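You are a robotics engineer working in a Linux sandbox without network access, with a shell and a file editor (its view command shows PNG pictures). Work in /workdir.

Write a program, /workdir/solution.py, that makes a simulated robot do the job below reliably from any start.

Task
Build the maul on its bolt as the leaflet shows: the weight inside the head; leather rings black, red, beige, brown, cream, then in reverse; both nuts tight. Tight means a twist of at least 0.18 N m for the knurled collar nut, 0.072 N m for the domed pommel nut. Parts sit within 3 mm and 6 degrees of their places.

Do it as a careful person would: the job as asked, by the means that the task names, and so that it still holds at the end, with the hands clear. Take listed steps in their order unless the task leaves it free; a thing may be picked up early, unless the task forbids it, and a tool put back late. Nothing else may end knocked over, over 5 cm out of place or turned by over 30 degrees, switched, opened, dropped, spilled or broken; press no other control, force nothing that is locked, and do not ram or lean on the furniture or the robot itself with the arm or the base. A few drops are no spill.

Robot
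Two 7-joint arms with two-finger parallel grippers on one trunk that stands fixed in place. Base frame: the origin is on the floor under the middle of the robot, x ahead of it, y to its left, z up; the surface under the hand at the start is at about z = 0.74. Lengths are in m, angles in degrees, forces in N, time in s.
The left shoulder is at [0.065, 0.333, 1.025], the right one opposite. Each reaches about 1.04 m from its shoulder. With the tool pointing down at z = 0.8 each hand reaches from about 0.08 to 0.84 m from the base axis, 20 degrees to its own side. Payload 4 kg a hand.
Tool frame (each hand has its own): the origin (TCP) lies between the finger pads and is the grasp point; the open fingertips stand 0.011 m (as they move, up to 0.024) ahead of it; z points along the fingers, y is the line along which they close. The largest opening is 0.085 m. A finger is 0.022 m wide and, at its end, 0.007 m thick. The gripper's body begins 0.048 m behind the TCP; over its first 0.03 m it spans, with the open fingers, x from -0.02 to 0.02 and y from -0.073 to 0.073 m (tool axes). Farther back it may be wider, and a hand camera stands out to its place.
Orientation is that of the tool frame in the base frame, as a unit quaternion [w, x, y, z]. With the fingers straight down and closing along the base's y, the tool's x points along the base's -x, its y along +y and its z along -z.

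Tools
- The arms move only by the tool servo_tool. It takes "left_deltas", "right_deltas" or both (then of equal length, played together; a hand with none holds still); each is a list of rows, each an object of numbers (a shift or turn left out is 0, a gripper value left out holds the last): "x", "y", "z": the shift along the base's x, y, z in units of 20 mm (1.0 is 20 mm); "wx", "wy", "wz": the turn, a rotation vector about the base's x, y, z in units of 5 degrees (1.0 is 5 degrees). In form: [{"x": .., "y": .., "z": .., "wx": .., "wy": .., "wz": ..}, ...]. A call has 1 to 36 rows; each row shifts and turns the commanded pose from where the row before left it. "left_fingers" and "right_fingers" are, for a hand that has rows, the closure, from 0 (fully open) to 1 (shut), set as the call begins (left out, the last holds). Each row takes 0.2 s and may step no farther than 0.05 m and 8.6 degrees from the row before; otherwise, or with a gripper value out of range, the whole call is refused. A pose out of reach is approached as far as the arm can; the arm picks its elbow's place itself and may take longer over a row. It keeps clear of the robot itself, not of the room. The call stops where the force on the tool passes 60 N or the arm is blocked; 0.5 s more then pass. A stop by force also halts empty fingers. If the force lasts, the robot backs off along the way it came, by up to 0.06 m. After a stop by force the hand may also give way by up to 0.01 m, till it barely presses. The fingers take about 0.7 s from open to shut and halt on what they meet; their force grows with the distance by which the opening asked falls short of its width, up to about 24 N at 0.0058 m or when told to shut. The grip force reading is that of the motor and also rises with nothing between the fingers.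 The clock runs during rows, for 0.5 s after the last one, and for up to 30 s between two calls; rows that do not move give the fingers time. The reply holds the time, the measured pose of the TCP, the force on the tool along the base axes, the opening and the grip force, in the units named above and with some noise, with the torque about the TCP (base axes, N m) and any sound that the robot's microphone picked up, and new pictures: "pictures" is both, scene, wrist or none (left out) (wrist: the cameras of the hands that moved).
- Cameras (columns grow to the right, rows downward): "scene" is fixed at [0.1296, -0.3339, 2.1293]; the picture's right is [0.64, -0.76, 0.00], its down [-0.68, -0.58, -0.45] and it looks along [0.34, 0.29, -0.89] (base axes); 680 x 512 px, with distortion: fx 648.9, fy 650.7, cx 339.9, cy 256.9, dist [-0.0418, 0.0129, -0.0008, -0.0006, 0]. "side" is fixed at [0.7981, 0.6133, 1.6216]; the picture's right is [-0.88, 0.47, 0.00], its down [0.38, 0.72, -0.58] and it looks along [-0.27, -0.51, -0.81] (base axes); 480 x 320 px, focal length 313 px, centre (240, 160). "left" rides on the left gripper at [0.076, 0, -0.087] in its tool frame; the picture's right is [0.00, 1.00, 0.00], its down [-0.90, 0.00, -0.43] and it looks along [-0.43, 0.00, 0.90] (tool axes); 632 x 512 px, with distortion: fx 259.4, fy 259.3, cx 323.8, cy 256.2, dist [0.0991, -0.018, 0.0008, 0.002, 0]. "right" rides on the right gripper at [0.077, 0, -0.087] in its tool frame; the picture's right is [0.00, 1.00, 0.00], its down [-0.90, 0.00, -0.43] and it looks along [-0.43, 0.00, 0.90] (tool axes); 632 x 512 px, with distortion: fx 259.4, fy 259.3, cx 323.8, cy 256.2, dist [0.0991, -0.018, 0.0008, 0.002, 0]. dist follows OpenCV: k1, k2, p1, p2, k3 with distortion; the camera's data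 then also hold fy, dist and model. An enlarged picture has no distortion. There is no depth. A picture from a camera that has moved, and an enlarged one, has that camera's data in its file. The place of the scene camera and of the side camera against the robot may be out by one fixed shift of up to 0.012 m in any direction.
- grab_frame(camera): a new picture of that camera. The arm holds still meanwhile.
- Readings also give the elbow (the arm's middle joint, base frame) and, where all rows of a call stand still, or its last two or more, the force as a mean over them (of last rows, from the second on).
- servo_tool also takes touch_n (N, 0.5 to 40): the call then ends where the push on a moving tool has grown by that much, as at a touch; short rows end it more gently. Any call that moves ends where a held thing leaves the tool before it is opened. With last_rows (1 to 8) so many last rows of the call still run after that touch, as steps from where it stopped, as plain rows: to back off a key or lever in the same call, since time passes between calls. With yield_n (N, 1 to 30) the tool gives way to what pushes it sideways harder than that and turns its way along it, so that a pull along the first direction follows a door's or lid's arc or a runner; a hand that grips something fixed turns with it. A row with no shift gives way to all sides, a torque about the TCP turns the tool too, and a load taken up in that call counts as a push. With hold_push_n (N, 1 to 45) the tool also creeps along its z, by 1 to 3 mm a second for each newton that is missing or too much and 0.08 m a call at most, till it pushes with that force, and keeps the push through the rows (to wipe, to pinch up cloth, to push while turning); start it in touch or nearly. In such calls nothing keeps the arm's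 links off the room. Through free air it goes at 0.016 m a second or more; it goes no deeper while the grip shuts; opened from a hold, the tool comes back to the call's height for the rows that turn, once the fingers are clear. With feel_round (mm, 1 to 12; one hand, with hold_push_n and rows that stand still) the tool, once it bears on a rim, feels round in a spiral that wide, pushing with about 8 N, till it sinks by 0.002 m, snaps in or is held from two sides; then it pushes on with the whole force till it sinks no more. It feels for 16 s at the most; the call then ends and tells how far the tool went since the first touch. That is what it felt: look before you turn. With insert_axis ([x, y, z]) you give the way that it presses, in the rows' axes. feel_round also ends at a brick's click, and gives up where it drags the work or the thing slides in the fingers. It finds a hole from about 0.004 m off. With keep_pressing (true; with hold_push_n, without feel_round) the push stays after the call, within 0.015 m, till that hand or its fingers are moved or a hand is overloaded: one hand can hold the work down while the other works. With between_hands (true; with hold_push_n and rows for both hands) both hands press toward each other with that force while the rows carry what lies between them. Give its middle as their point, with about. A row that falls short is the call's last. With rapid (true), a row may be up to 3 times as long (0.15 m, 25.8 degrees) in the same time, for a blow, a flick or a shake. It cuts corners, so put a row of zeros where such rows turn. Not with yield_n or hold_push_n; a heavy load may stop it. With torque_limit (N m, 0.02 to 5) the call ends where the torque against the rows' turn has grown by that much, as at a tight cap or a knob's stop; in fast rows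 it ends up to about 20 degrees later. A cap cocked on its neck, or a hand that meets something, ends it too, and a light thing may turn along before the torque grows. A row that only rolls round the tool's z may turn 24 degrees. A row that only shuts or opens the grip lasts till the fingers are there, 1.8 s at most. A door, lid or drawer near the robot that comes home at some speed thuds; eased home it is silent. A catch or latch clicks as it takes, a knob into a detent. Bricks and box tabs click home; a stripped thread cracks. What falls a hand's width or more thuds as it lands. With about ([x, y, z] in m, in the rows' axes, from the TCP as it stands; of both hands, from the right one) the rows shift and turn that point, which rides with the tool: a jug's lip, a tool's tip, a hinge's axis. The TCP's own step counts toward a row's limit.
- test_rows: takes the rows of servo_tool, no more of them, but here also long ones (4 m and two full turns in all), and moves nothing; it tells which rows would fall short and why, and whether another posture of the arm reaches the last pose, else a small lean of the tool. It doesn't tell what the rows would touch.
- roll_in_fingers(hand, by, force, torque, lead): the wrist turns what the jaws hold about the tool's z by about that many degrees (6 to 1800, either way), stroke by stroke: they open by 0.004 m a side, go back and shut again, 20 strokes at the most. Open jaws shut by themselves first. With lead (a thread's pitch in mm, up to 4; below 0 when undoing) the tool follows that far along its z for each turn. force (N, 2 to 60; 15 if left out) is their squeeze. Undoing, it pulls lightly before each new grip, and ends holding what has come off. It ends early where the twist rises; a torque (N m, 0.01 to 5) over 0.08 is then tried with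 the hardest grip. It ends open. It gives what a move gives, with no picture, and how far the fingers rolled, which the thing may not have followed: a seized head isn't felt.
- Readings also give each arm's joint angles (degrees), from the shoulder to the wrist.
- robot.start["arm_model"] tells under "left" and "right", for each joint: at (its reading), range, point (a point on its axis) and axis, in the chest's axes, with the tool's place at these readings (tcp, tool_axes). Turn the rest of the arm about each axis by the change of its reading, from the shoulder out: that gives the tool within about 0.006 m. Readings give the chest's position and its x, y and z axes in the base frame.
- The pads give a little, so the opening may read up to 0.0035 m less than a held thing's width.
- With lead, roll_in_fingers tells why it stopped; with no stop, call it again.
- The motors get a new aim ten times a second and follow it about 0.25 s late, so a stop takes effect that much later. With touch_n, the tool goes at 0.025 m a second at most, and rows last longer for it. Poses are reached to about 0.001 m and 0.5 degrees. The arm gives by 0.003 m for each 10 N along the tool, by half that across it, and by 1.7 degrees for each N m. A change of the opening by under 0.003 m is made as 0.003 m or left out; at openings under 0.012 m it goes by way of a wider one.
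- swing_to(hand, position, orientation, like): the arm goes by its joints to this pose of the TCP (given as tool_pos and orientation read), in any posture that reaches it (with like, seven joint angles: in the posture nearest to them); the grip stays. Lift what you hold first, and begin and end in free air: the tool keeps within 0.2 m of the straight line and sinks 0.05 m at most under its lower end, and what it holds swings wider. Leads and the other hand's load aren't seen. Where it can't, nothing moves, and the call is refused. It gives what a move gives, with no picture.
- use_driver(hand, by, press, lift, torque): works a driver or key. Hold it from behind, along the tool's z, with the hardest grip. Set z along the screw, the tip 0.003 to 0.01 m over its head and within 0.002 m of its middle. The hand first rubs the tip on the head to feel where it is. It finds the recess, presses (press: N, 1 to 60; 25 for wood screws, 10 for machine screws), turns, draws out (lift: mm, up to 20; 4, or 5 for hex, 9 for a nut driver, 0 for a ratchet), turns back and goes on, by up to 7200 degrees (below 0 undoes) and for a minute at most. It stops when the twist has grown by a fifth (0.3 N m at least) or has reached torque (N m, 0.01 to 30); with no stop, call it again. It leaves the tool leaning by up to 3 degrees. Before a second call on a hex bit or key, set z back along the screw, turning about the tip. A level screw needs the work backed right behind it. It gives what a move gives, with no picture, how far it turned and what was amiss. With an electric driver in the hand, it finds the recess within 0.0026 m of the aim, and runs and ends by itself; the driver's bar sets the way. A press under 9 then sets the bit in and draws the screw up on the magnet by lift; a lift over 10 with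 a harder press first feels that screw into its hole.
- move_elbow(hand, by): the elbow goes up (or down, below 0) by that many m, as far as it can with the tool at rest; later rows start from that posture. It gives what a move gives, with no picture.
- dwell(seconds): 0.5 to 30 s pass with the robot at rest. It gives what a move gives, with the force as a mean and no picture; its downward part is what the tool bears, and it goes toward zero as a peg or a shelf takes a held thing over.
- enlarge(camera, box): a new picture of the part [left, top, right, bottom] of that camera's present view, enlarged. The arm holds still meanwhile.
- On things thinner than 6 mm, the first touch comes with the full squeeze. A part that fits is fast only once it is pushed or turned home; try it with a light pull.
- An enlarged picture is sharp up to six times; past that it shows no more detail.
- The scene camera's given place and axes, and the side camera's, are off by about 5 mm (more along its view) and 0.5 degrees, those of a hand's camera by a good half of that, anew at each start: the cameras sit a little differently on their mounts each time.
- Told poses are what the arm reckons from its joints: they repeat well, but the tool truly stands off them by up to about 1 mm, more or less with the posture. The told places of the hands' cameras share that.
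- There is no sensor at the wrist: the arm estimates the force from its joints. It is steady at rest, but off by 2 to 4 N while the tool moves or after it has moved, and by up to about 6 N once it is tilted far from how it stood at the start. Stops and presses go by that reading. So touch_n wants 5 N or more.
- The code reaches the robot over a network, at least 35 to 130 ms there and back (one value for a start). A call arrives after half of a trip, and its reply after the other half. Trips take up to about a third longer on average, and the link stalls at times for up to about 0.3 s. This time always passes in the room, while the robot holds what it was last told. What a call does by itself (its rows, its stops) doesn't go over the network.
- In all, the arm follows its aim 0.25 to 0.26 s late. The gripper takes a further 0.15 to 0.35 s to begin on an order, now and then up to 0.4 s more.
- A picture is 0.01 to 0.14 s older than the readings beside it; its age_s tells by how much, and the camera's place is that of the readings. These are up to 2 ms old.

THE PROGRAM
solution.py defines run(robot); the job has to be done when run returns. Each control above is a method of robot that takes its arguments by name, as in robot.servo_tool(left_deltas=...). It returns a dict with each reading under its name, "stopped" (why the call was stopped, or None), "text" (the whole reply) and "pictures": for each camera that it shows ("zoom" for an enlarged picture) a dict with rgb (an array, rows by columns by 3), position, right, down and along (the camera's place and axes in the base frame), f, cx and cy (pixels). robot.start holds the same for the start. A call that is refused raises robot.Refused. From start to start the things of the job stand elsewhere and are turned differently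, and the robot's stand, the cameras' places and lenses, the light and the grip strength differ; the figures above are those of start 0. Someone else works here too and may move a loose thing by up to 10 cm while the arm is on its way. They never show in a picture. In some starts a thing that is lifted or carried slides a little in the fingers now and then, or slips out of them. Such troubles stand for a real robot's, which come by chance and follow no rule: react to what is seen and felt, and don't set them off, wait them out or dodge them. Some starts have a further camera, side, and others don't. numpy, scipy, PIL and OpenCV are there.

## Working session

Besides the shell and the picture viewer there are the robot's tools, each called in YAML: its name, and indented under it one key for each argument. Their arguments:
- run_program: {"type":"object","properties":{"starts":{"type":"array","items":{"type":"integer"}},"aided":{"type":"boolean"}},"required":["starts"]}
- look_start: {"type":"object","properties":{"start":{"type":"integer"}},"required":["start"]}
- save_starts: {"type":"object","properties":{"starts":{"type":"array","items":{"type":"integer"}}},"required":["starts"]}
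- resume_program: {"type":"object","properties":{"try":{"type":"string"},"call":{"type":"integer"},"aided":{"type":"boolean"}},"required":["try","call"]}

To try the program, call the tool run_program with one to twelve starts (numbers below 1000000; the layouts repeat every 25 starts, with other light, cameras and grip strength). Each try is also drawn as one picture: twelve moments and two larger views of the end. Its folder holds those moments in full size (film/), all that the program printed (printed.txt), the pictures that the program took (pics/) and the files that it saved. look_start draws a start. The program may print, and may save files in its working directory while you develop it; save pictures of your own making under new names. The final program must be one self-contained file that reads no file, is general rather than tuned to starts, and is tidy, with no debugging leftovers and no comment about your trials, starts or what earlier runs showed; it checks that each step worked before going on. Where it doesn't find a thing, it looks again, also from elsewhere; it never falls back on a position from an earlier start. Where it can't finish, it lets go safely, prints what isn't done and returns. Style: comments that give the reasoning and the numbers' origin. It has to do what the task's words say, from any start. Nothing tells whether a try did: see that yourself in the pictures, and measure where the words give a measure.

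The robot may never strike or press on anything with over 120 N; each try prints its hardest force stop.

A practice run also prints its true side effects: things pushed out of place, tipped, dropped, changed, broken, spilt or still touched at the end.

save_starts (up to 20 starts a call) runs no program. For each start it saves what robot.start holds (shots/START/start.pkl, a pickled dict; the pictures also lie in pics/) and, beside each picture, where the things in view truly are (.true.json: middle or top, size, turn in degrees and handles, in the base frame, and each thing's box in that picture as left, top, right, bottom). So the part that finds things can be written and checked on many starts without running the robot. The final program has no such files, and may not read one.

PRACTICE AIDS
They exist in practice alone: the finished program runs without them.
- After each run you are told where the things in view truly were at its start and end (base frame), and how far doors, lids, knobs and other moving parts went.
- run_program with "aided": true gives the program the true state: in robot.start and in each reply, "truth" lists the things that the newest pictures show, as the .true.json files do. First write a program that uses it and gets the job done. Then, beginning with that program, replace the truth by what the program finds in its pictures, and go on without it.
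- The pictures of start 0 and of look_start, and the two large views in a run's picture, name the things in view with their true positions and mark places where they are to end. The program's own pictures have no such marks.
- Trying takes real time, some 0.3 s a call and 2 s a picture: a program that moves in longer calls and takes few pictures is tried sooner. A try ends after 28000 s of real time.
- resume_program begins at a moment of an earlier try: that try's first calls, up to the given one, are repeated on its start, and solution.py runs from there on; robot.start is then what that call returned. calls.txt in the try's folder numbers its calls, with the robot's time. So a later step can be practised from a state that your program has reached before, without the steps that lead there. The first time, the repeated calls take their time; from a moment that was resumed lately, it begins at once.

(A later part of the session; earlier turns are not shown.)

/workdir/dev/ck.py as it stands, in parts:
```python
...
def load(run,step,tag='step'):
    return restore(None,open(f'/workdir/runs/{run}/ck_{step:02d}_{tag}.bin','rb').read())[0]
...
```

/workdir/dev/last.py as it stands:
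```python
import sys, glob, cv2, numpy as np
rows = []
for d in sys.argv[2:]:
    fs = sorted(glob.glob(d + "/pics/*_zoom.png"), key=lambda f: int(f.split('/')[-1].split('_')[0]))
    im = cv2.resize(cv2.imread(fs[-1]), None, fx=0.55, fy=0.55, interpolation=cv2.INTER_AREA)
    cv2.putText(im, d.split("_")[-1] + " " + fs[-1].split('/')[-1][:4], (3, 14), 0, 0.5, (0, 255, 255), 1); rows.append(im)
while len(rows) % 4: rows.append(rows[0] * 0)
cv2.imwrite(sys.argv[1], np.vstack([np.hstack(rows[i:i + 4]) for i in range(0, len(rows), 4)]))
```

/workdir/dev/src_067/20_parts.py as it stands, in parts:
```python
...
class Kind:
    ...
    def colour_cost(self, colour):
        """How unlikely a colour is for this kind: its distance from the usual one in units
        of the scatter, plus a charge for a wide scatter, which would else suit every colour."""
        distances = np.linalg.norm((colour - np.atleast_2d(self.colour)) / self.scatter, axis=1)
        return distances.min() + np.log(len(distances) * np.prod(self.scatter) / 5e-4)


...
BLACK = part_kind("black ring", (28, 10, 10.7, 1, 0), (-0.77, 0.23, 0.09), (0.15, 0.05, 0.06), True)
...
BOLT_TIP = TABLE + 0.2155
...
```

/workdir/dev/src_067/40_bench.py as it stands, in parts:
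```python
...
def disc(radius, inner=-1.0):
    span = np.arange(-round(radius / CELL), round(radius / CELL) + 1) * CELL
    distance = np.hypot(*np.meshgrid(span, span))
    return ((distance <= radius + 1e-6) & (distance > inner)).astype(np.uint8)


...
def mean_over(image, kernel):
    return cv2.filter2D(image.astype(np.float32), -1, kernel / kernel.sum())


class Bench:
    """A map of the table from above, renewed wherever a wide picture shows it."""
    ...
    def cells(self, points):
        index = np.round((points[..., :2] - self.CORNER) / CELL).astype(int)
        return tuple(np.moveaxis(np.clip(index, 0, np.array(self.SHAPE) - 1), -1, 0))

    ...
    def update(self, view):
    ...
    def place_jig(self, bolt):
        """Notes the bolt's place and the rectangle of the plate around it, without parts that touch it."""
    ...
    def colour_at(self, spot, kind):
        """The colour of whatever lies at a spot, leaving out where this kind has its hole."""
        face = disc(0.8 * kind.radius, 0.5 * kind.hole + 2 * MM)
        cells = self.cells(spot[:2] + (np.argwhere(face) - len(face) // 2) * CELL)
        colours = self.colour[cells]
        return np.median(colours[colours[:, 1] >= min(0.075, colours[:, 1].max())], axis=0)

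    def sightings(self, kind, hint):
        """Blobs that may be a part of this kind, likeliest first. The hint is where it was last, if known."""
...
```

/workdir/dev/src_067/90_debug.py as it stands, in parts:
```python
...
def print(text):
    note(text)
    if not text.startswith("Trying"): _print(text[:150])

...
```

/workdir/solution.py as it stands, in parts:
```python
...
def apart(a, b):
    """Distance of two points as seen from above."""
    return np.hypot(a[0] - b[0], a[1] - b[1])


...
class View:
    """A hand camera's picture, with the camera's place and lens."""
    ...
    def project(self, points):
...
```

run_program:
  starts: [40000,40103,40205,40307,40408,40511,40613,40714,40817,40919,41020,41121]

```text
start 40000: the program ran to its end; ended at 1734 s after 996 calls; force stops 0; side effects: none; picture: runs/069_start40000/film.png
truly, at the start (base frame, m): brass head plate middle [0.622, 0.389, 0.759], turned -91.0 degrees; nylon head middle [0.561, 0.3, 0.774], turned -129.0 degrees; brass head plate middle [0.71, 0.307, 0.759], turned -91.0 degrees; steel weight middle [0.756, 0.414, 0.774], turned -73.0 degrees; black leather ring middle [0.379, -0.178, 0.745], turned 146.0 degrees; red leather ring middle [0.433, 0.331, 0.745], turned 95.0 degrees; beige leather ring middle [0.625, -0.189, 0.753], turned 53.0 degrees; brown leather ring middle [0.632, 0.241, 0.753], turned -168.0 degrees; cream leather ring middle [0.615, -0.121, 0.753], turned 8.0 degrees; cream leather ring middle [0.484, 0.201, 0.753], turned 90.0 degrees; brown leather ring middle [0.443, -0.243, 0.745], turned -13.0 degrees; beige leather ring middle [0.71, -0.363, 0.752], turned -112.0 degrees; red leather ring middle [0.559, -0.227, 0.753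], turned 168.0 degrees; black leather ring middle [0.543, 0.396, 0.753], turned 60.0 degrees; butt washer middle [0.625, -0.315, 0.758], turned -90.0 degrees; knurled collar nut middle [0.731, 0.175, 0.752], turned -154.0 degrees
truly, at the end (base frame, m): brass head plate middle [0.625, 0.03, 0.825], turned -135.0 degrees; nylon head middle [0.624, 0.029, 0.796], turned 154.0 degrees; brass head plate middle [0.625, 0.03, 0.767], turned -109.0 degrees; steel weight middle [0.625, 0.03, 0.796], turned -113.0 degrees; black leather ring middle [0.625, 0.03, 0.845], turned 73.0 degrees; red leather ring middle [0.625, 0.03, 0.855], turned 1.0 degrees; beige leather ring middle [0.625, 0.03, 0.865], turned 63.0 degrees; brown leather ring middle [0.625, 0.03, 0.875], turned 133.0 degrees; cream leather ring middle [0.625, 0.03, 0.885], turned 9.0 degrees; cream leather ring middle [0.625, 0.03, 0.895], turned 20.0 degrees; brown leather ring middle [0.625, 0.03, 0.905], turned -68.0 degrees; beige leather ring middle [0.625, 0.03, 0.915], turned -3.0 degrees; red leather ring middle [0.625, 0.03, 0.924], turned 168.0 degrees; black leather ring middle [0.625, 0.03, 0.934], turned 3.0 degrees; butt washer middle [0.625, 0.03, 0.942], turned -85.0 degrees; knurled collar nut middle [0.625, 0.03, 0.834], turned -129.0 degrees
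The maul is built and both nuts are tight.

start 40103: the program ran to its end; ended at 1652 s after 976 calls; force stops 0; side effects: none; picture: runs/069_start40103/film.png
truly, at the start (base frame, m): brass head plate middle [0.627, 0.222, 0.759], turned -89.0 degrees; nylon head middle [0.741, 0.243, 0.774], turned -122.0 degrees; brass head plate middle [0.718, 0.144, 0.759], turned -89.0 degrees; steel weight middle [0.634, -0.03, 0.755], turned -178.0 degrees; black leather ring middle [0.419, -0.351, 0.745], turned 161.0 degrees; red leather ring middle [0.449, 0.141, 0.745], turned 63.0 degrees; beige leather ring middle [0.707, -0.368, 0.753], turned -10.0 degrees; brown leather ring middle [0.571, 0.084, 0.753], turned -2.0 degrees; cream leather ring middle [0.616, -0.377, 0.753], turned -144.0 degrees; cream leather ring middle [0.527, 0.206, 0.753], turned 27.0 degrees; brown leather ring middle [0.56, -0.499, 0.753], turned 140.0 degrees; beige leather ring middle [0.586, -0.291, 0.753], turned -55.0 degrees; red leather ring middle [0.494, -0.513, 0.751], turned -86.0 degrees; black leather ring middle [0.426, 0.027, 0.745], turned 129.0 degrees; butt washer middle [0.625, -0.465, 0.758], turned -90.0 degrees; knurled collar nut middle [0.615, 0.158, 0.754], turned 90.0 degrees
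truly, at the end (base frame, m): brass head plate middle [0.625, -0.12, 0.767], turned -179.0 degrees; nylon head middle [0.625, -0.12, 0.796], turned -158.0 degrees; brass head plate middle [0.624, -0.12, 0.825], turned -117.0 degrees; steel weight middle [0.625, -0.12, 0.796], turned 87.0 degrees; black leather ring middle [0.624, -0.12, 0.934], turned -114.0 degrees; red leather ring middle [0.624, -0.12, 0.855], turned -29.0 degrees; beige leather ring middle [0.624, -0.12, 0.865], turned 2.0 degrees; brown leather ring middle [0.624, -0.12, 0.875], turned -20.0 degrees; cream leather ring middle [0.624, -0.12, 0.885], turned -126.0 degrees; cream leather ring middle [0.624, -0.12, 0.895], turned -5.0 degrees; brown leather ring middle [0.624, -0.12, 0.905], turned 168.0 degrees; beige leather ring middle [0.624, -0.12, 0.915], turned -5.0 degrees; red leather ring middle [0.624, -0.12, 0.924], turned 22.0 degrees; black leather ring middle [0.624, -0.12, 0.845], turned 54.0 degrees; butt washer middle [0.624, -0.12, 0.942], turned -76.0 degrees; knurled collar nut middle [0.625, -0.12, 0.834], turned 51.0 degrees
Trying again: the fingers shut to 0.0 mm on the beige ring.
The maul is built and both nuts are tight.

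start 40205: the program ran to its end; ended at 1669 s after 1000 calls; force stops 0; side effects: none; picture: runs/069_start40205/film.png
truly, at the start (base frame, m): brass head plate middle [0.675, 0.225, 0.759], turned -90.0 degrees; nylon head middle [0.776, 0.035, 0.774], turned 95.0 degrees; brass head plate middle [0.765, 0.145, 0.759], turned -90.0 degrees; steel weight middle [0.696, -0.01, 0.755], turned 179.0 degrees; black leather ring middle [0.554, -0.466, 0.753], turned 169.0 degrees; red leather ring middle [0.445, 0.035, 0.745], turned -38.0 degrees; beige leather ring middle [0.785, -0.253, 0.751], turned 78.0 degrees; brown leather ring middle [0.797, 0.217, 0.753], turned -130.0 degrees; cream leather ring middle [0.742, -0.33, 0.753], turned -80.0 degrees; cream leather ring middle [0.489, 0.094, 0.745], turned -21.0 degrees; brown leather ring middle [0.543, -0.275, 0.753], turned -54.0 degrees; beige leather ring middle [0.667, -0.363, 0.753], turned -86.0 degrees; red leather ring middle [0.415, -0.355, 0.745], turned 7.0 degrees; black leather ring middle [0.421, 0.161, 0.745], turned 49.0 degrees; butt washer middle [0.675, -0.465, 0.758], turned -90.0 degrees; knurled collar nut middle [0.703, 0.112, 0.754], turned 29.0 degrees
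truly, at the end (base frame, m): brass head plate middle [0.675, -0.121, 0.825], turned -122.0 degrees; nylon head middle [0.675, -0.121, 0.796], turned -158.0 degrees; brass head plate middle [0.675, -0.12, 0.767], turned -117.0 degrees; steel weight middle [0.675, -0.121, 0.796], turned 4.0 degrees; black leather ring middle [0.675, -0.121, 0.934], turned -174.0 degrees; red leather ring middle [0.675, -0.12, 0.855], turned 22.0 degrees; beige leather ring middle [0.675, -0.12, 0.915], turned 23.0 degrees; brown leather ring middle [0.675, -0.12, 0.905], turned -171.0 degrees; cream leather ring middle [0.675, -0.12, 0.885], turned -72.0 degrees; cream leather ring middle [0.675, -0.12, 0.895], turned -41.0 degrees; brown leather ring middle [0.675, -0.12, 0.875], turned -51.0 degrees; beige leather ring middle [0.675, -0.12, 0.865], turned -72.0 degrees; red leather ring middle [0.675, -0.12, 0.925], turned -63.0 degrees; black leather ring middle [0.675, -0.121, 0.845], turned 94.0 degrees; butt washer middle [0.675, -0.12, 0.942], turned -80.0 degrees; knurled collar nut middle [0.675, -0.12, 0.834], turned -1.0 degrees
Trying again: the nylon head slipped out of the fingers.
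Trying again: the collar nut slipped out of the fingers.
Trying again: the pommel nut slipped out of the fingers.
The maul is built and both nuts are tight.

start 40307: the program ran to its end; ended at 1641 s after 958 calls; force stops 0; side effects: none; picture: runs/069_start40307/film.png
truly, at the start (base frame, m): brass head plate middle [0.625, 0.325, 0.759], turned -90.0 degrees; nylon head middle [0.747, 0.345, 0.774], turned 14.0 degrees; brass head plate middle [0.715, 0.245, 0.759], turned -90.0 degrees; steel weight middle [0.733, 0.13, 0.774], turned -136.0 degrees; black leather ring middle [0.433, -0.365, 0.745], turned 124.0 degrees; red leather ring middle [0.339, 0.236, 0.745], turned -162.0 degrees; beige leather ring middle [0.682, -0.22, 0.753], turned 115.0 degrees; brown leather ring middle [0.583, 0.131, 0.753], turned 85.0 degrees; cream leather ring middle [0.574, -0.338, 0.753], turned -131.0 degrees; cream leather ring middle [0.465, 0.118, 0.745], turned -177.0 degrees; brown leather ring middle [0.528, -0.402, 0.753], turned 138.0 degrees; beige leather ring middle [0.652, -0.153, 0.751], turned 16.0 degrees; red leather ring middle [0.481, -0.188, 0.75], turned 143.0 degrees; black leather ring middle [0.518, 0.143, 0.753], turned -37.0 degrees; butt washer middle [0.625, -0.365, 0.758], turned -90.0 degrees; knurled collar nut middle [0.608, 0.216, 0.754], turned -126.0 degrees
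truly, at the end (base frame, m): brass head plate middle [0.625, -0.02, 0.767], turned -124.0 degrees; nylon head middle [0.625, -0.021, 0.796], turned -24.0 degrees; brass head plate middle [0.625, -0.02, 0.825], turned -118.0 degrees; steel weight middle [0.625, -0.02, 0.796], turned -153.0 degrees; black leather ring middle [0.624, -0.02, 0.845], turned 91.0 degrees; red leather ring middle [0.625, -0.02, 0.855], turned 89.0 degrees; beige leather ring middle [0.625, -0.02, 0.865], turned 124.0 degrees; brown leather ring middle [0.624, -0.02, 0.905], turned 89.0 degrees; cream leather ring middle [0.625, -0.02, 0.895], turned -115.0 degrees; cream leather ring middle [0.624, -0.02, 0.885], turned 123.0 degrees; brown leather ring middle [0.624, -0.02, 0.875], turned 166.0 degrees; beige leather ring middle [0.625, -0.02, 0.914], turned -30.0 degrees; red leather ring middle [0.624, -0.02, 0.924], turned 21.0 degrees; black leather ring middle [0.624, -0.02, 0.934], turned -66.0 degrees; butt washer middle [0.625, -0.02, 0.942], turned -79.0 degrees; knurled collar nut middle [0.625, -0.02, 0.834], turned -165.0 degrees
The maul is built and both nuts are tight.

start 40408: the program ran to its end; ended at 1539 s after 896 calls; force stops 0; side effects: none; picture: runs/069_start40408/film.png
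truly, at the start (base frame, m): brass head plate middle [0.628, 0.326, 0.759], turned -90.0 degrees; nylon head middle [0.698, 0.311, 0.774], turned 90.0 degrees; brass head plate middle [0.718, 0.247, 0.759], turned -90.0 degrees; steel weight middle [0.729, 0.138, 0.774], turned 13.0 degrees; black leather ring middle [0.484, -0.308, 0.75], turned -27.0 degrees; red leather ring middle [0.49, 0.129, 0.752], turned 151.0 degrees; beige leather ring middle [0.717, -0.283, 0.753], turned 19.0 degrees; brown leather ring middle [0.608, 0.134, 0.753], turned 92.0 degrees; cream leather ring middle [0.617, -0.175, 0.753], turned -78.0 degrees; cream leather ring middle [0.449, 0.333, 0.745], turned 56.0 degrees; brown leather ring middle [0.553, -0.405, 0.753], turned -57.0 degrees; beige leather ring middle [0.637, -0.311, 0.753], turned 45.0 degrees; red leather ring middle [0.393, -0.368, 0.745], turned -39.0 degrees; black leather ring middle [0.417, 0.169, 0.745], turned -163.0 degrees; butt washer middle [0.626, -0.375, 0.758], turned -90.0 degrees; knurled collar nut middle [0.644, 0.224, 0.754], turned -126.0 degrees
truly, at the end (base frame, m): brass head plate middle [0.625, -0.02, 0.767], turned -120.0 degrees; nylon head middle [0.625, -0.02, 0.796], turned 57.0 degrees; brass head plate middle [0.625, -0.02, 0.825], turned -117.0 degrees; steel weight middle [0.625, -0.02, 0.796], turned -7.0 degrees; black leather ring middle [0.26, 0.322, 0.754], turned -81.0 degrees; red leather ring middle [0.625, -0.02, 0.925], turned -91.0 degrees; beige leather ring middle [0.625, -0.02, 0.915], turned 42.0 degrees; brown leather ring middle [0.625, -0.021, 0.905], turned 75.0 degrees; cream leather ring middle [0.625, -0.02, 0.885], turned -65.0 degrees; cream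 leather ring middle [0.625, -0.02, 0.895], turned 63.0 degrees; brown leather ring middle [0.625, -0.02, 0.875], turned -80.0 degrees; beige leather ring middle [0.625, -0.02, 0.865], turned 82.0 degrees; red leather ring middle [0.625, -0.021, 0.855], turned -78.0 degrees; black leather ring middle [0.625, -0.02, 0.845], turned 130.0 degrees; butt washer middle [0.626, -0.375, 0.758], turned -90.0 degrees; knurled collar nut middle [0.625, -0.02, 0.834], turned -152.0 degrees
Trying again: the beige ring slipped out of the fingers.
Trying again: the cream ring slipped out of the fingers.
Trying again: the fingers shut to 0.0 mm on the brown ring.
Trying again: the black ring slipped out of the fingers.
Stopped: no black ring is to be found. Not done: black ring, butt washer, pommel nut.

start 40511: the program ran to its end; ended at 1674 s after 985 calls; force stops 0; side effects: none; picture: runs/069_start40511/film.png
truly, at the start (base frame, m): brass head plate middle [0.627, 0.235, 0.759], turned -90.0 degrees; nylon head middle [0.77, 0.268, 0.771], turned 60.0 degrees; brass head plate middle [0.717, 0.154, 0.759], turned -90.0 degrees; steel weight middle [0.663, 0.033, 0.774], turned 132.0 degrees; black leather ring middle [0.481, -0.26, 0.745], turned 173.0 degrees; red leather ring middle [0.487, 0.225, 0.751], turned -110.0 degrees; beige leather ring middle [0.66, -0.473, 0.753], turned -21.0 degrees; brown leather ring middle [0.606, 0.071, 0.753], turned 83.0 degrees; cream leather ring middle [0.671, -0.4, 0.753], turned -45.0 degrees; cream leather ring middle [0.522, 0.025, 0.751], turned 137.0 degrees; brown leather ring middle [0.519, -0.461, 0.753], turned 118.0 degrees; beige leather ring middle [0.725, -0.457, 0.752], turned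 -156.0 degrees; red leather ring middle [0.502, -0.399, 0.753], turned -124.0 degrees; black leather ring middle [0.387, 0.064, 0.745], turned 12.0 degrees; butt washer middle [0.586, -0.488, 0.758], turned -90.0 degrees; knurled collar nut middle [0.686, 0.265, 0.754], turned 75.0 degrees
truly, at the end (base frame, m): brass head plate middle [0.625, -0.121, 0.825], turned -126.0 degrees; nylon head middle [0.626, -0.12, 0.796], turned -1.0 degrees; brass head plate middle [0.625, -0.12, 0.767], turned -117.0 degrees; steel weight middle [0.625, -0.12, 0.796], turned 116.0 degrees; black leather ring middle [0.625, -0.12, 0.934], turned 92.0 degrees; red leather ring middle [0.625, -0.121, 0.855], turned -96.0 degrees; beige leather ring middle [0.625, -0.12, 0.915], turned 13.0 degrees; brown leather ring middle [0.625, -0.12, 0.905], turned 43.0 degrees; cream leather ring middle [0.626, -0.12, 0.895], turned -30.0 degrees; cream leather ring middle [0.625, -0.12, 0.885], turned 176.0 degrees; brown leather ring middle [0.625, -0.12, 0.875], turned -155.0 degrees; beige leather ring middle [0.626, -0.12, 0.865], turned -143.0 degrees; red leather ring middle [0.625, -0.12, 0.924], turned -51.0 degrees; black leather ring middle [0.625, -0.12, 0.845], turned 70.0 degrees; butt washer middle [0.625, -0.12, 0.942], turned -69.0 degrees; knurled collar nut middle [0.625, -0.12, 0.834], turned 28.0 degrees
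The maul is built and both nuts are tight.

start 40613: the program ran to its end; ended at 1682 s after 1003 calls; force stops 0; side effects: none; picture: runs/069_start40613/film.png
truly, at the start (base frame, m): brass head plate middle [0.626, 0.288, 0.759], turned -88.0 degrees; nylon head middle [0.702, 0.28, 0.774], turned 166.0 degrees; brass head plate middle [0.719, 0.212, 0.759], turned -88.0 degrees; steel weight middle [0.605, 0.224, 0.774], turned -64.0 degrees; black leather ring middle [0.322, -0.369, 0.745], turned 7.0 degrees; red leather ring middle [0.349, 0.096, 0.745], turned -174.0 degrees; beige leather ring middle [0.668, -0.222, 0.751], turned 20.0 degrees; brown leather ring middle [0.603, 0.133, 0.753], turned 167.0 degrees; cream leather ring middle [0.582, -0.269, 0.753], turned -92.0 degrees; cream leather ring middle [0.488, 0.305, 0.752], turned 104.0 degrees; brown leather ring middle [0.546, -0.463, 0.753], turned 30.0 degrees; beige leather ring middle [0.721, -0.223, 0.751], turned -21.0 degrees; red leather ring middle [0.537, -0.353, 0.753], turned 94.0 degrees; black leather ring middle [0.53, 0.093, 0.753], turned 130.0 degrees; butt washer middle [0.621, -0.434, 0.758], turned -90.0 degrees; knurled collar nut middle [0.699, 0.077, 0.751], turned 139.0 degrees
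truly, at the end (base frame, m): brass head plate middle [0.625, -0.07, 0.767], turned -91.0 degrees; nylon head middle [0.626, -0.07, 0.796], turned 132.0 degrees; brass head plate middle [0.626, -0.07, 0.825], turned -118.0 degrees; steel weight middle [0.626, -0.07, 0.796], turned -91.0 degrees; black leather ring middle [0.625, -0.07, 0.845], turned -54.0 degrees; red leather ring middle [0.625, -0.071, 0.855], turned -117.0 degrees; beige leather ring middle [0.625, -0.071, 0.865], turned 10.0 degrees; brown leather ring middle [0.625, -0.07, 0.905], turned 139.0 degrees; cream leather ring middle [0.625, -0.07, 0.885], turned -83.0 degrees; cream leather ring middle [0.625, -0.07, 0.895], turned -16.0 degrees; brown leather ring middle [0.625, -0.07, 0.875], turned 2.0 degrees; beige leather ring middle [0.625, -0.07, 0.915], turned -57.0 degrees; red leather ring middle [0.625, -0.07, 0.925], turned 45.0 degrees; black leather ring middle [0.625, -0.07, 0.934], turned 104.0 degrees; butt washer middle [0.625, -0.07, 0.942], turned -74.0 degrees; knurled collar nut middle [0.625, -0.07, 0.834], turned 149.0 degrees
Trying again: the cream ring is no longer where it was.
The maul is built and both nuts are tight.

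start 40714: the program ran to its end; ended at 1701 s after 995 calls; force stops 0; side effects: none; picture: runs/069_start40714/film.png
truly, at the start (base frame, m): brass head plate middle [0.675, 0.175, 0.759], turned -90.0 degrees; nylon head middle [0.765, 0.175, 0.774], turned -90.0 degrees; brass head plate middle [0.765, 0.095, 0.759], turned -90.0 degrees; steel weight middle [0.792, -0.018, 0.774], turned 92.0 degrees; black leather ring middle [0.423, -0.49, 0.745], turned 160.0 degrees; red leather ring middle [0.445, -0.012, 0.745], turned -141.0 degrees; beige leather ring middle [0.744, -0.443, 0.753], turned 165.0 degrees; brown leather ring middle [0.636, 0.003, 0.753], turned -15.0 degrees; cream leather ring middle [0.705, -0.311, 0.753], turned -143.0 degrees; cream leather ring middle [0.56, -0.014, 0.753], turned -143.0 degrees; brown leather ring middle [0.486, -0.316, 0.745], turned -82.0 degrees; beige leather ring middle [0.668, -0.379, 0.753], turned -89.0 degrees; red leather ring middle [0.566, -0.437, 0.753], turned 3.0 degrees; black leather ring middle [0.508, 0.071, 0.745], turned 52.0 degrees; butt washer middle [0.675, -0.515, 0.758], turned -90.0 degrees; knurled collar nut middle [0.706, 0.007, 0.754], turned -31.0 degrees
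truly, at the end (base frame, m): brass head plate middle [0.675, -0.169, 0.825], turned -124.0 degrees; nylon head middle [0.674, -0.17, 0.796], turned -124.0 degrees; brass head plate middle [0.674, -0.169, 0.767], turned -144.0 degrees; steel weight middle [0.674, -0.17, 0.796], turned 74.0 degrees; black leather ring middle [0.674, -0.169, 0.934], turned -118.0 degrees; red leather ring middle [0.674, -0.169, 0.855], turned -143.0 degrees; beige leather ring middle [0.674, -0.169, 0.865], turned -178.0 degrees; brown leather ring middle [0.674, -0.169, 0.905], turned -50.0 degrees; cream leather ring middle [0.674, -0.169, 0.895], turned -140.0 degrees; cream leather ring middle [0.674, -0.169, 0.885], turned -162.0 degrees; brown leather ring middle [0.674, -0.169, 0.875], turned -17.0 degrees; beige leather ring middle [0.674, -0.169, 0.914], turned -82.0 degrees; red leather ring middle [0.674, -0.169, 0.924], turned -44.0 degrees; black leather ring middle [0.674, -0.169, 0.845], turned -3.0 degrees; butt washer middle [0.674, -0.169, 0.942], turned -77.0 degrees; knurled collar nut middle [0.674, -0.169, 0.834], turned -65.0 degrees
Trying again: the fingers shut to 0.0 mm on the cream ring.
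The maul is built and both nuts are tight.

start 40817: the program ran to its end; ended at 1708 s after 989 calls; force stops 0; side effects: none; picture: runs/069_start40817/film.png
truly, at the start (base frame, m): brass head plate middle [0.625, 0.325, 0.759], turned -90.0 degrees; nylon head middle [0.773, 0.351, 0.771], turned -69.0 degrees; brass head plate middle [0.715, 0.245, 0.759], turned -90.0 degrees; steel weight middle [0.56, 0.348, 0.774], turned 141.0 degrees; black leather ring middle [0.485, -0.215, 0.751], turned -134.0 degrees; red leather ring middle [0.542, 0.245, 0.753], turned 99.0 degrees; beige leather ring middle [0.743, -0.23, 0.753], turned -83.0 degrees; brown leather ring middle [0.619, 0.146, 0.753], turned -10.0 degrees; cream leather ring middle [0.617, -0.268, 0.753], turned 61.0 degrees; cream leather ring middle [0.356, 0.309, 0.745], turned 51.0 degrees; brown leather ring middle [0.515, -0.382, 0.753], turned 116.0 degrees; beige leather ring middle [0.571, -0.366, 0.753], turned -2.0 degrees; red leather ring middle [0.457, -0.165, 0.745], turned -13.0 degrees; black leather ring middle [0.505, 0.126, 0.753], turned -162.0 degrees; butt washer middle [0.625, -0.365, 0.758], turned -90.0 degrees; knurled collar nut middle [0.643, 0.225, 0.754], turned -67.0 degrees
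truly, at the end (base frame, m): brass head plate middle [0.625, -0.019, 0.825], turned -125.0 degrees; nylon head middle [0.624, -0.02, 0.796], turned -101.0 degrees; brass head plate middle [0.625, -0.02, 0.767], turned -115.0 degrees; steel weight middle [0.624, -0.02, 0.796], turned 61.0 degrees; black leather ring middle [0.625, -0.02, 0.934], turned -153.0 degrees; red leather ring middle [0.625, -0.02, 0.855], turned 135.0 degrees; beige leather ring middle [0.625, -0.02, 0.915], turned -73.0 degrees; brown leather ring middle [0.626, -0.02, 0.875], turned -29.0 degrees; cream leather ring middle [0.625, -0.02, 0.885], turned 76.0 degrees; cream leather ring middle [0.625, -0.019, 0.895], turned -72.0 degrees; brown leather ring middle [0.625, -0.02, 0.905], turned 82.0 degrees; beige leather ring middle [0.625, -0.02, 0.865], turned 27.0 degrees; red leather ring middle [0.625, -0.02, 0.924], turned 41.0 degrees; black leather ring middle [0.625, -0.02, 0.845], turned -170.0 degrees; butt washer middle [0.625, -0.02, 0.942], turned -71.0 degrees; knurled collar nut middle [0.625, -0.02, 0.834], turned -86.0 degrees
The maul is built and both nuts are tight.

start 40919: the program ran to its end; ended at 1712 s after 991 calls; force stops 0; side effects: none; picture: runs/069_start40919/film.png
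truly, at the start (base frame, m): brass head plate middle [0.635, 0.274, 0.759], turned -90.0 degrees; nylon head middle [0.775, 0.306, 0.772], turned 4.0 degrees; brass head plate middle [0.725, 0.194, 0.759], turned -90.0 degrees; steel weight middle [0.588, 0.12, 0.774], turned 110.0 degrees; black leather ring middle [0.501, -0.466, 0.751], turned 136.0 degrees; red leather ring middle [0.404, 0.246, 0.745], turned -76.0 degrees; beige leather ring middle [0.727, -0.212, 0.753], turned 53.0 degrees; brown leather ring middle [0.651, 0.098, 0.753], turned -68.0 degrees; cream leather ring middle [0.654, -0.307, 0.753], turned 52.0 degrees; cream leather ring middle [0.5, 0.322, 0.751], turned -125.0 degrees; brown leather ring middle [0.39, -0.24, 0.745], turned 164.0 degrees; beige leather ring middle [0.767, -0.456, 0.75], turned -80.0 degrees; red leather ring middle [0.491, -0.259, 0.753], turned 170.0 degrees; black leather ring middle [0.522, 0.25, 0.753], turned 96.0 degrees; butt washer middle [0.625, -0.415, 0.758], turned -90.0 degrees; knurled collar nut middle [0.636, 0.178, 0.754], turned 31.0 degrees
truly, at the end (base frame, m): brass head plate middle [0.625, -0.07, 0.825], turned -122.0 degrees; nylon head middle [0.625, -0.07, 0.796], turned -52.0 degrees; brass head plate middle [0.625, -0.07, 0.767], turned -117.0 degrees; steel weight middle [0.625, -0.07, 0.796], turned 95.0 degrees; black leather ring middle [0.625, -0.07, 0.934], turned -146.0 degrees; red leather ring middle [0.625, -0.07, 0.855], turned -176.0 degrees; beige leather ring middle [0.625, -0.07, 0.915], turned 53.0 degrees; brown leather ring middle [0.625, -0.07, 0.875], turned -71.0 degrees; cream leather ring middle [0.625, -0.07, 0.885], turned 63.0 degrees; cream leather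 ring middle [0.625, -0.07, 0.895], turned 94.0 degrees; brown leather ring middle [0.625, -0.07, 0.905], turned 86.0 degrees; beige leather ring middle [0.625, -0.07, 0.865], turned -62.0 degrees; red leather ring middle [0.625, -0.07, 0.924], turned 124.0 degrees; black leather ring middle [0.625, -0.07, 0.845], turned 67.0 degrees; butt washer middle [0.625, -0.07, 0.942], turned -77.0 degrees; knurled collar nut middle [0.625, -0.07, 0.834], turned -4.0 degrees
Trying again: the brown ring slipped out of the fingers.
Trying again: the fingers shut to 0.0 mm on the cream ring.
The maul is built and both nuts are tight.

start 41020: the program ran to its end; ended at 1582 s after 962 calls; force stops 0; side effects: none; picture: runs/069_start41020/film.png
truly, at the start (base frame, m): brass head plate middle [0.632, 0.208, 0.759], turned -92.0 degrees; nylon head middle [0.743, 0.26, 0.772], turned -62.0 degrees; brass head plate middle [0.72, 0.126, 0.759], turned -92.0 degrees; steel weight middle [0.697, 0.041, 0.774], turned -170.0 degrees; black leather ring middle [0.378, -0.332, 0.745], turned -14.0 degrees; red leather ring middle [0.391, 0.241, 0.745], turned -81.0 degrees; beige leather ring middle [0.685, -0.276, 0.753], turned -19.0 degrees; brown leather ring middle [0.605, 0.066, 0.753], turned 42.0 degrees; cream leather ring middle [0.596, -0.404, 0.753], turned 157.0 degrees; cream leather ring middle [0.421, 0.045, 0.745], turned 56.0 degrees; brown leather ring middle [0.35, -0.446, 0.745], turned 17.0 degrees; beige leather ring middle [0.68, -0.411, 0.753], turned 147.0 degrees; red leather ring middle [0.524, -0.291, 0.753], turned -31.0 degrees; black leather ring middle [0.527, 0.019, 0.753], turned 5.0 degrees; butt washer middle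 [0.625, -0.465, 0.758], turned -90.0 degrees; knurled collar nut middle [0.568, 0.195, 0.754], turned 141.0 degrees
truly, at the end (base frame, m): brass head plate middle [0.625, -0.12, 0.767], turned -121.0 degrees; nylon head middle [0.625, -0.121, 0.796], turned -88.0 degrees; brass head plate middle [0.625, -0.121, 0.825], turned -118.0 degrees; steel weight middle [0.625, -0.121, 0.796], turned 174.0 degrees; black leather ring middle [0.625, -0.121, 0.934], turned -82.0 degrees; red leather ring middle [0.625, -0.12, 0.855], turned 179.0 degrees; beige leather ring middle [0.625, -0.121, 0.915], turned -29.0 degrees; brown leather ring middle [0.625, -0.121, 0.905], turned 21.0 degrees; cream leather ring middle [0.625, -0.121, 0.885], turned 178.0 degrees; cream leather ring middle [0.625, -0.121, 0.895], turned 124.0 degrees; brown leather ring middle [0.625, -0.121, 0.875], turned -22.0 degrees; beige leather ring middle [0.625, -0.12, 0.865], turned 171.0 degrees; red leather ring middle [0.625, -0.121, 0.924], turned -87.0 degrees; black leather ring middle [0.625, -0.12, 0.845], turned 0.0 degrees; butt washer middle [0.625, -0.121, 0.942], turned -73.0 degrees; knurled collar nut middle [0.625, -0.12, 0.834], turned 103.0 degrees
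The maul is built and both nuts are tight.

start 41121: the program ran to its end; ended at 1654 s after 975 calls; force stops 0; side effects: none; picture: runs/069_start41121/film.png
truly, at the start (base frame, m): brass head plate middle [0.625, 0.225, 0.759], turned -90.0 degrees; nylon head middle [0.745, 0.286, 0.771], turned -175.0 degrees; brass head plate middle [0.715, 0.145, 0.759], turned -90.0 degrees; steel weight middle [0.701, 0.083, 0.774], turned -59.0 degrees; black leather ring middle [0.498, -0.375, 0.753], turned 163.0 degrees; red leather ring middle [0.518, 0.171, 0.753], turned -96.0 degrees; beige leather ring middle [0.747, -0.277, 0.753], turned 5.0 degrees; brown leather ring middle [0.631, 0.125, 0.753], turned 91.0 degrees; cream leather ring middle [0.747, -0.376, 0.753], turned 99.0 degrees; cream leather ring middle [0.321, 0.158, 0.745], turned 111.0 degrees; brown leather ring middle [0.416, -0.482, 0.745], turned 8.0 degrees; beige leather ring middle [0.671, -0.363, 0.753], turned -26.0 degrees; red leather ring middle [0.484, -0.305, 0.751], turned -65.0 degrees; black leather ring middle [0.421, 0.017, 0.745], turned 102.0 degrees; butt washer middle [0.625, -0.465, 0.758], turned -90.0 degrees; knurled collar nut middle [0.574, 0.014, 0.752], turned -156.0 degrees
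truly, at the end (base frame, m): brass head plate middle [0.625, -0.119, 0.825], turned -124.0 degrees; nylon head middle [0.625, -0.119, 0.796], turned 156.0 degrees; brass head plate middle [0.625, -0.12, 0.767], turned -102.0 degrees; steel weight middle [0.625, -0.119, 0.796], turned -84.0 degrees; black leather ring middle [0.625, -0.12, 0.934], turned -110.0 degrees; red leather ring middle [0.625, -0.12, 0.855], turned -59.0 degrees; beige leather ring middle [0.625, -0.12, 0.915], turned 9.0 degrees; brown leather ring middle [0.625, -0.12, 0.875], turned 52.0 degrees; cream leather ring middle [0.625, -0.12, 0.885], turned 86.0 degrees; cream leather ring middle [0.625, -0.12, 0.895], turned 173.0 degrees; brown leather ring middle [0.625, -0.12, 0.905], turned -18.0 degrees; beige leather ring middle [0.625, -0.12, 0.865], turned -7.0 degrees; red leather ring middle [0.625, -0.12, 0.924], turned -23.0 degrees; black leather ring middle [0.625, -0.12, 0.845], turned 163.0 degrees; butt washer middle [0.625, -0.12, 0.942], turned -74.0 degrees; knurled collar nut middle [0.625, -0.12, 0.834], turned -146.0 degrees
The maul is built and both nuts are tight.
```

```bash
cd /workdir; md5sum solution.py dev/final_069.py; python3 dev/last.py view/j.png runs/069_start*; ls runs/069_start40408 | head; tail -75 runs/069_start40408/calls.txt | tr '\n' ';' | cut -c1-2200; echo; ls runs/069_start40408/pics | grep png | tail -60 | tr '\n' ' '
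```

```text
864110deb68eb7accef279005dfcb036  solution.py
864110deb68eb7accef279005dfcb036  dev/final_069.py
calls.txt
film
film.png
pics
printed.txt
solution.py
822 1414.7 s swing_to;823 1414.8 s grab_frame;824 1416.8 s swing_to;825 1418.5 s swing_to;826 1418.6 s grab_frame;827 1420.7 s swing_to;828 1420.8 s grab_frame;829 1421.1 s enlarge;830 1423.4 s swing_to;831 1424.6 s swing_to;832 1424.7 s grab_frame;833 1425.0 s enlarge;834 1426.7 s swing_to;835 1429.0 s swing_to;836 1429.1 s grab_frame;837 1431.6 s swing_to;838 1434.0 s swing_to;839 1434.1 s grab_frame;840 1434.4 s enlarge;841 1437.3 s swing_to;842 1441.4 s swing_to;843 1441.5 s grab_frame;844 1445.8 s swing_to;845 1449.3 s swing_to;846 1449.4 s grab_frame;847 1453.2 s swing_to;848 1456.6 s swing_to;849 1456.7 s grab_frame;850 1460.3 s swing_to;851 1461.9 s swing_to;852 1462.0 s grab_frame;853 1463.9 s swing_to;854 1465.8 s swing_to;855 1465.8 s grab_frame;856 1467.7 s swing_to;857 1470.0 s swing_to;858 1470.1 s grab_frame;859 1471.9 s swing_to;860 1474.2 s swing_to;861 1474.3 s grab_frame;862 1477.0 s swing_to;863 1480.3 s swing_to;864 1480.4 s grab_frame;865 1483.9 s swing_to;866 1487.3 s swing_to;867 1487.4 s grab_frame;868 1491.0 s swing_to;869 1492.6 s swing_to;870 1492.7 s grab_frame;871 1494.7 s swing_to;872 1496.4 s swing_to;873 1496.5 s grab_frame;874 1498.3 s swing_to;875 1500.5 s swing_to;876 1500.6 s grab_frame;877 1502.9 s swing_to;878 1505.2 s swing_to;879 1505.2 s grab_frame;880 1507.4 s swing_to;881 1511.8 s swing_to;882 1511.9 s grab_frame;883 1513.6 s swing_to;884 1513.7 s grab_frame;885 1518.4 s swing_to;886 1522.9 s swing_to;887 1523.0 s grab_frame;888 1525.2 s swing_to;889 1525.3 s grab_frame;890 1530.8 s swing_to;891 1532.7 s swing_to;892 1532.8 s grab_frame;893 1534.8 s swing_to;894 1536.9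 s swing_to;895 1537.0 s grab_frame;896 1539.1 s swing_to;

790_zoom.png 795_right.png 796_zoom.png 800_zoom.png 805_zoom.png 814_right.png 818_left.png 821_right.png 823_right.png 824_zoom.png 827_left.png 828_zoom.png 829_zoom.png 831_left.png 834_right.png 836_right.png 839_left.png 842_right.png 844_right.png 846_right.png 850_left.png 852_left.png 855_right.png 858_left.png 860_left.png 863_right.png 866_left.png 869_right.png 872_left.png 875_right.png 878_left.png 881_right.png 884_left.png 887_right.png 889_right.png 890_zoom.png 893_left.png 894_zoom.png 898_right.png 901_left.png 902_zoom.png 905_right.png 908_left.png 911_right.png 914_left.png 917_right.png 920_left.png 923_right.png 926_left.png 929_right.png 932_left.png 935_right.png 939_left.png 942_right.png 945_left.png 947_left.png 950_right.png 952_right.png 955_left.png 958_right.png 
```

View /workdir/view/j.png

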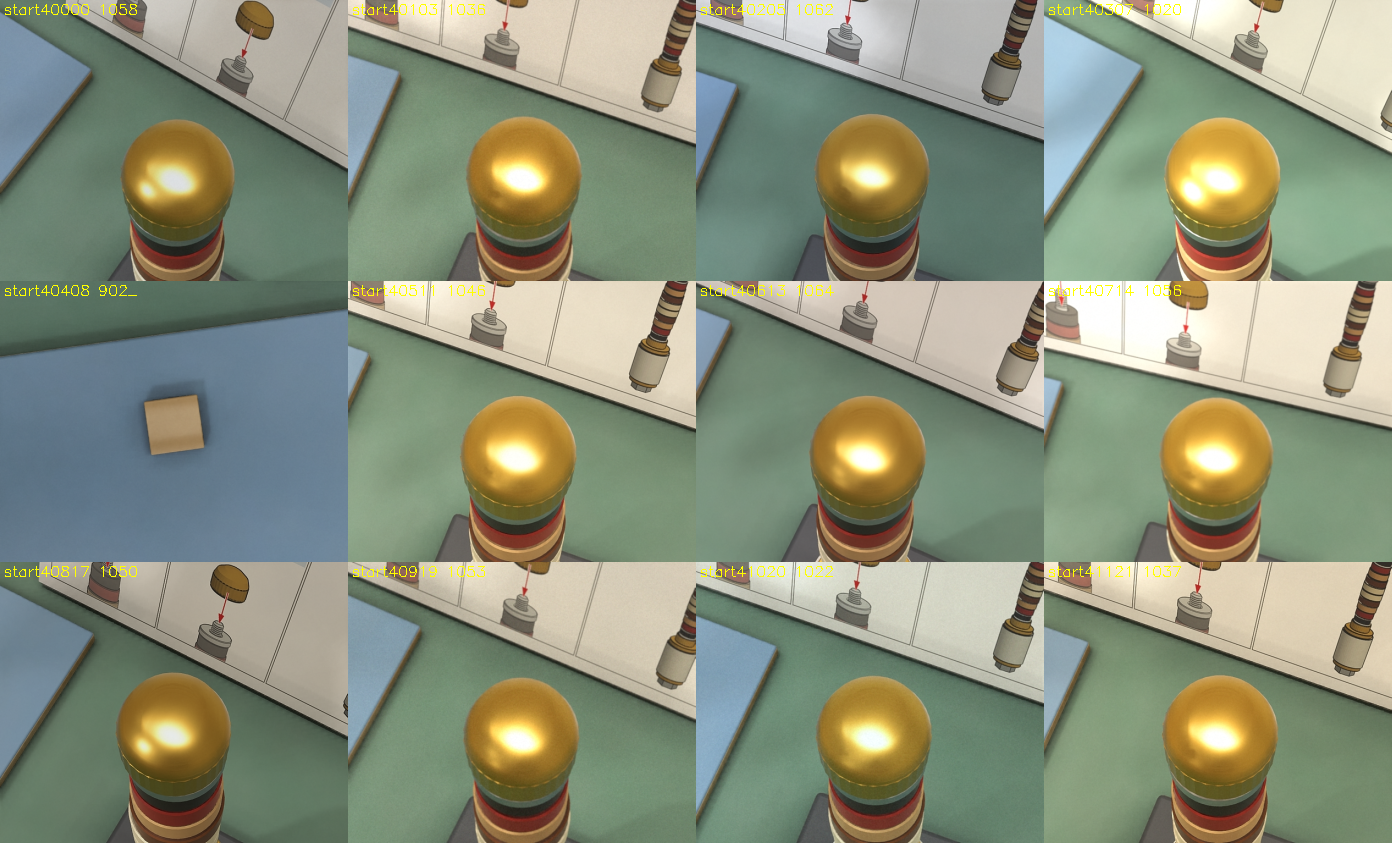

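View /workdir/runs/069_start40408/film.png

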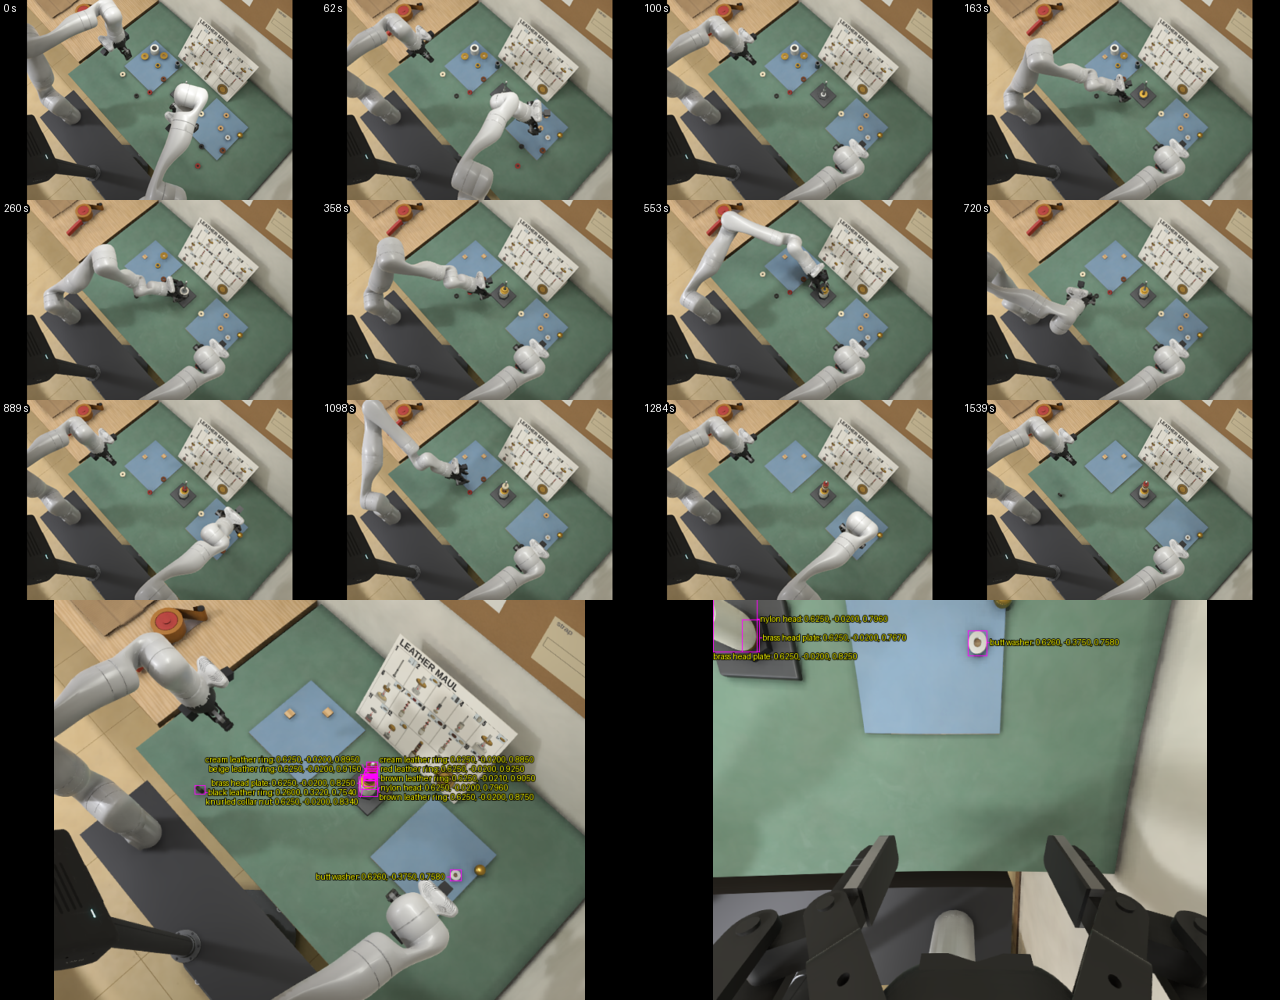

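```bash
cd /workdir; cat dev/lib.py | head -50; cat > dev/t29.py <<'E'
import sys, glob, json, os
sys.path.insert(0,'/workdir'); sys.path.insert(0,'/workdir/dev')
import numpy as np, cv2
import solution as S
from PIL import Image
def pic(f):
    d=json.load(open(f[:-4]+'.json')); d['rgb']=np.array(Image.open(f).convert('RGB')); return d
P=np.array([0.26,0.322,0.754])
for f in sorted(glob.glob('/workdir/runs/069_start40408/pics/*.png')):
    n=int(os.path.basename(f).split('_')[0])
    if n<810 or not f.endswith(('left.png','right.png','zoom.png')): continue
    d=pic(f)
    try: v=S.View(d)
    except Exception as e: print(f,e,list(d)); break
    px=v.project(P); s=P-v.eye; r,dn,dp=v.axes@s
    if dp>0 and 0<px[0]<632 and 0<px[1]<512: print(os.path.basename(f), v.eye.round(3), px.round(), 'apart %.3f slant %.0f'%(S.apart(P,v.eye), np.degrees(np.arccos(-s[2]/np.linalg.norm(s)))), 'clear', dn<0.1*dp or (abs(r)<0.29*dp and dn<0.6*dp))
E
OMP_NUM_THREADS=1 python3 dev/t29.py
```

```text
import glob,json
exec(''.join(open(f).read() for f in sorted(glob.glob('/workdir/dev/src/[0-8]*.py'))),globals())
def note(*a): pass
def pic(f):
    from PIL import Image
    d=json.load(open(f[:-4]+'.json')); d['rgb']=np.array(Image.open(f).convert('RGB')); return d
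839_left.png [0.519 0.286 1.162] [319. 425.] apart 0.261 slant 33 clear False
850_left.png [0.37  0.104 1.151] [258. 329.] apart 0.244 slant 32 clear True
852_left.png [0.446 0.321 1.151] [327. 309.] apart 0.186 slant 25 clear True
866_left.png [0.43  0.446 1.152] [367. 316.] apart 0.210 slant 28 clear True
872_left.png [0.573 0.103 1.161] [278. 508.] apart 0.382 slant 43 clear False
884_left.png [0.571 0.511 1.161] [378. 494.] apart 0.364 slant 42 clear False
893_left.png [0.445 0.305 1.152] [323. 310.] apart 0.186 slant 25 clear True
914_left.png [0.578 0.279 1.161] [319. 467.] apart 0.321 slant 38 clear False
920_left.png [0.398 0.084 1.152] [260. 346.] apart 0.275 slant 35 clear True
932_left.png [0.43  0.447 1.151] [366. 316.] apart 0.211 slant 28 clear True
```

```bash
cd /workdir; cat > dev/t30.py <<'E'
from lib import *
import os
P=np.array([0.26,0.322,0.754])
fs=[f for f in sorted(glob.glob('/workdir/runs/069_start40408/pics/*.png')) if f.endswith(('left.png','right.png')) and not os.path.basename(f).startswith('000')]
b=Bench(); b.update(View(pic(fs[-1]))); b.place_jig(np.array([0.625,-0.02,BOLT_TIP]))
tiles=[]
for f in fs:
    n=int(os.path.basename(f).split('_')[0])
    if n<600: continue
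    v=View(pic(f)); b.update(v)
    if n in (850,852,866,893):
        c=b.cells(P); sl=np.s_[c[0]-40:c[0]+40,c[1]-40:c[1]+40]
        loose=b.thing&~b.fixed; r=BLACK.radius
        ro=mean_over(loose,disc(r))-mean_over(b.thing,disc(1.9*r,1.4*r))
        g=cv2.GaussianBlur(ro,(0,0),1.5)
        print(n,'round',g[c[0]-8:c[0]+8,c[1]-8:c[1]+8].max(),'thing',b.thing[c[0]-12:c[0]+12,c[1]-12:c[1]+12].sum(),'fixed',b.fixed[c],'col',b.colour_at(b.points[c],BLACK).round(2),BLACK.colour_cost(b.colour_at(b.points[c],BLACK)),[s[:2].round(3).tolist() for s in b.sightings(BLACK,None)])
        im=cv2.resize(cv2.imread(f),(395,320))
        m=np.dstack([b.fixed[sl]*200,b.thing[sl]*200,np.clip(b.colour[sl][...,1]*1000,0,255)]).astype(np.uint8)[::-1,::-1]
        tiles.append(np.hstack([im,cv2.resize(m,(320,320),interpolation=0)]))
cv2.imwrite('/workdir/view/m.png',np.vstack([np.hstack(tiles[:2]),np.hstack(tiles[2:])]))
E
cd dev; OMP_NUM_THREADS=1 python3 t30.py
```

```text
850 round 0.55323666 thing 98 fixed False col [-0.8   0.12  0.05] 2.23070522827599 [[0.258, 0.328], [0.668, -0.018], [0.666, -0.068], [0.666, 0.026], [0.58, 0.028], [0.612, 0.032], [0.584, -0.068], [0.584, -0.03], [0.618, -0.382], [0.722, 0.25], [0.626, 0.33], [0.854, 0.218]]
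852 round 0.71905994 thing 124 fixed False col [-1.12  0.23  0.04] 2.4014771539063555 [[0.256, 0.324], [0.668, -0.018], [0.666, -0.068], [0.582, 0.03], [0.666, 0.026], [0.58, -0.012], [0.584, -0.068], [0.618, -0.382], [0.722, 0.25], [0.626, 0.328], [0.628, 0.328], [0.854, 0.218]]
866 round 0.7762043 thing 138 fixed False col [-1.06  0.23  0.02] 2.10335625027512 [[0.256, 0.32], [0.668, -0.018], [0.666, -0.068], [0.58, 0.03], [0.666, 0.026], [0.628, -0.07], [0.584, -0.068], [0.584, -0.026], [0.62, -0.376], [0.626, 0.328], [0.718, 0.246]]
893 round 0.7451089 thing 132 fixed False col [-1.03  0.2   0.04] 1.9193455745769588 [[0.256, 0.324], [0.666, -0.068], [0.668, -0.016], [0.582, 0.032], [0.634, 0.032], [0.58, -0.022], [0.628, -0.07], [0.584, -0.07], [0.666, 0.028], [0.63, -0.38], [0.626, 0.328], [0.718, 0.248]]
```

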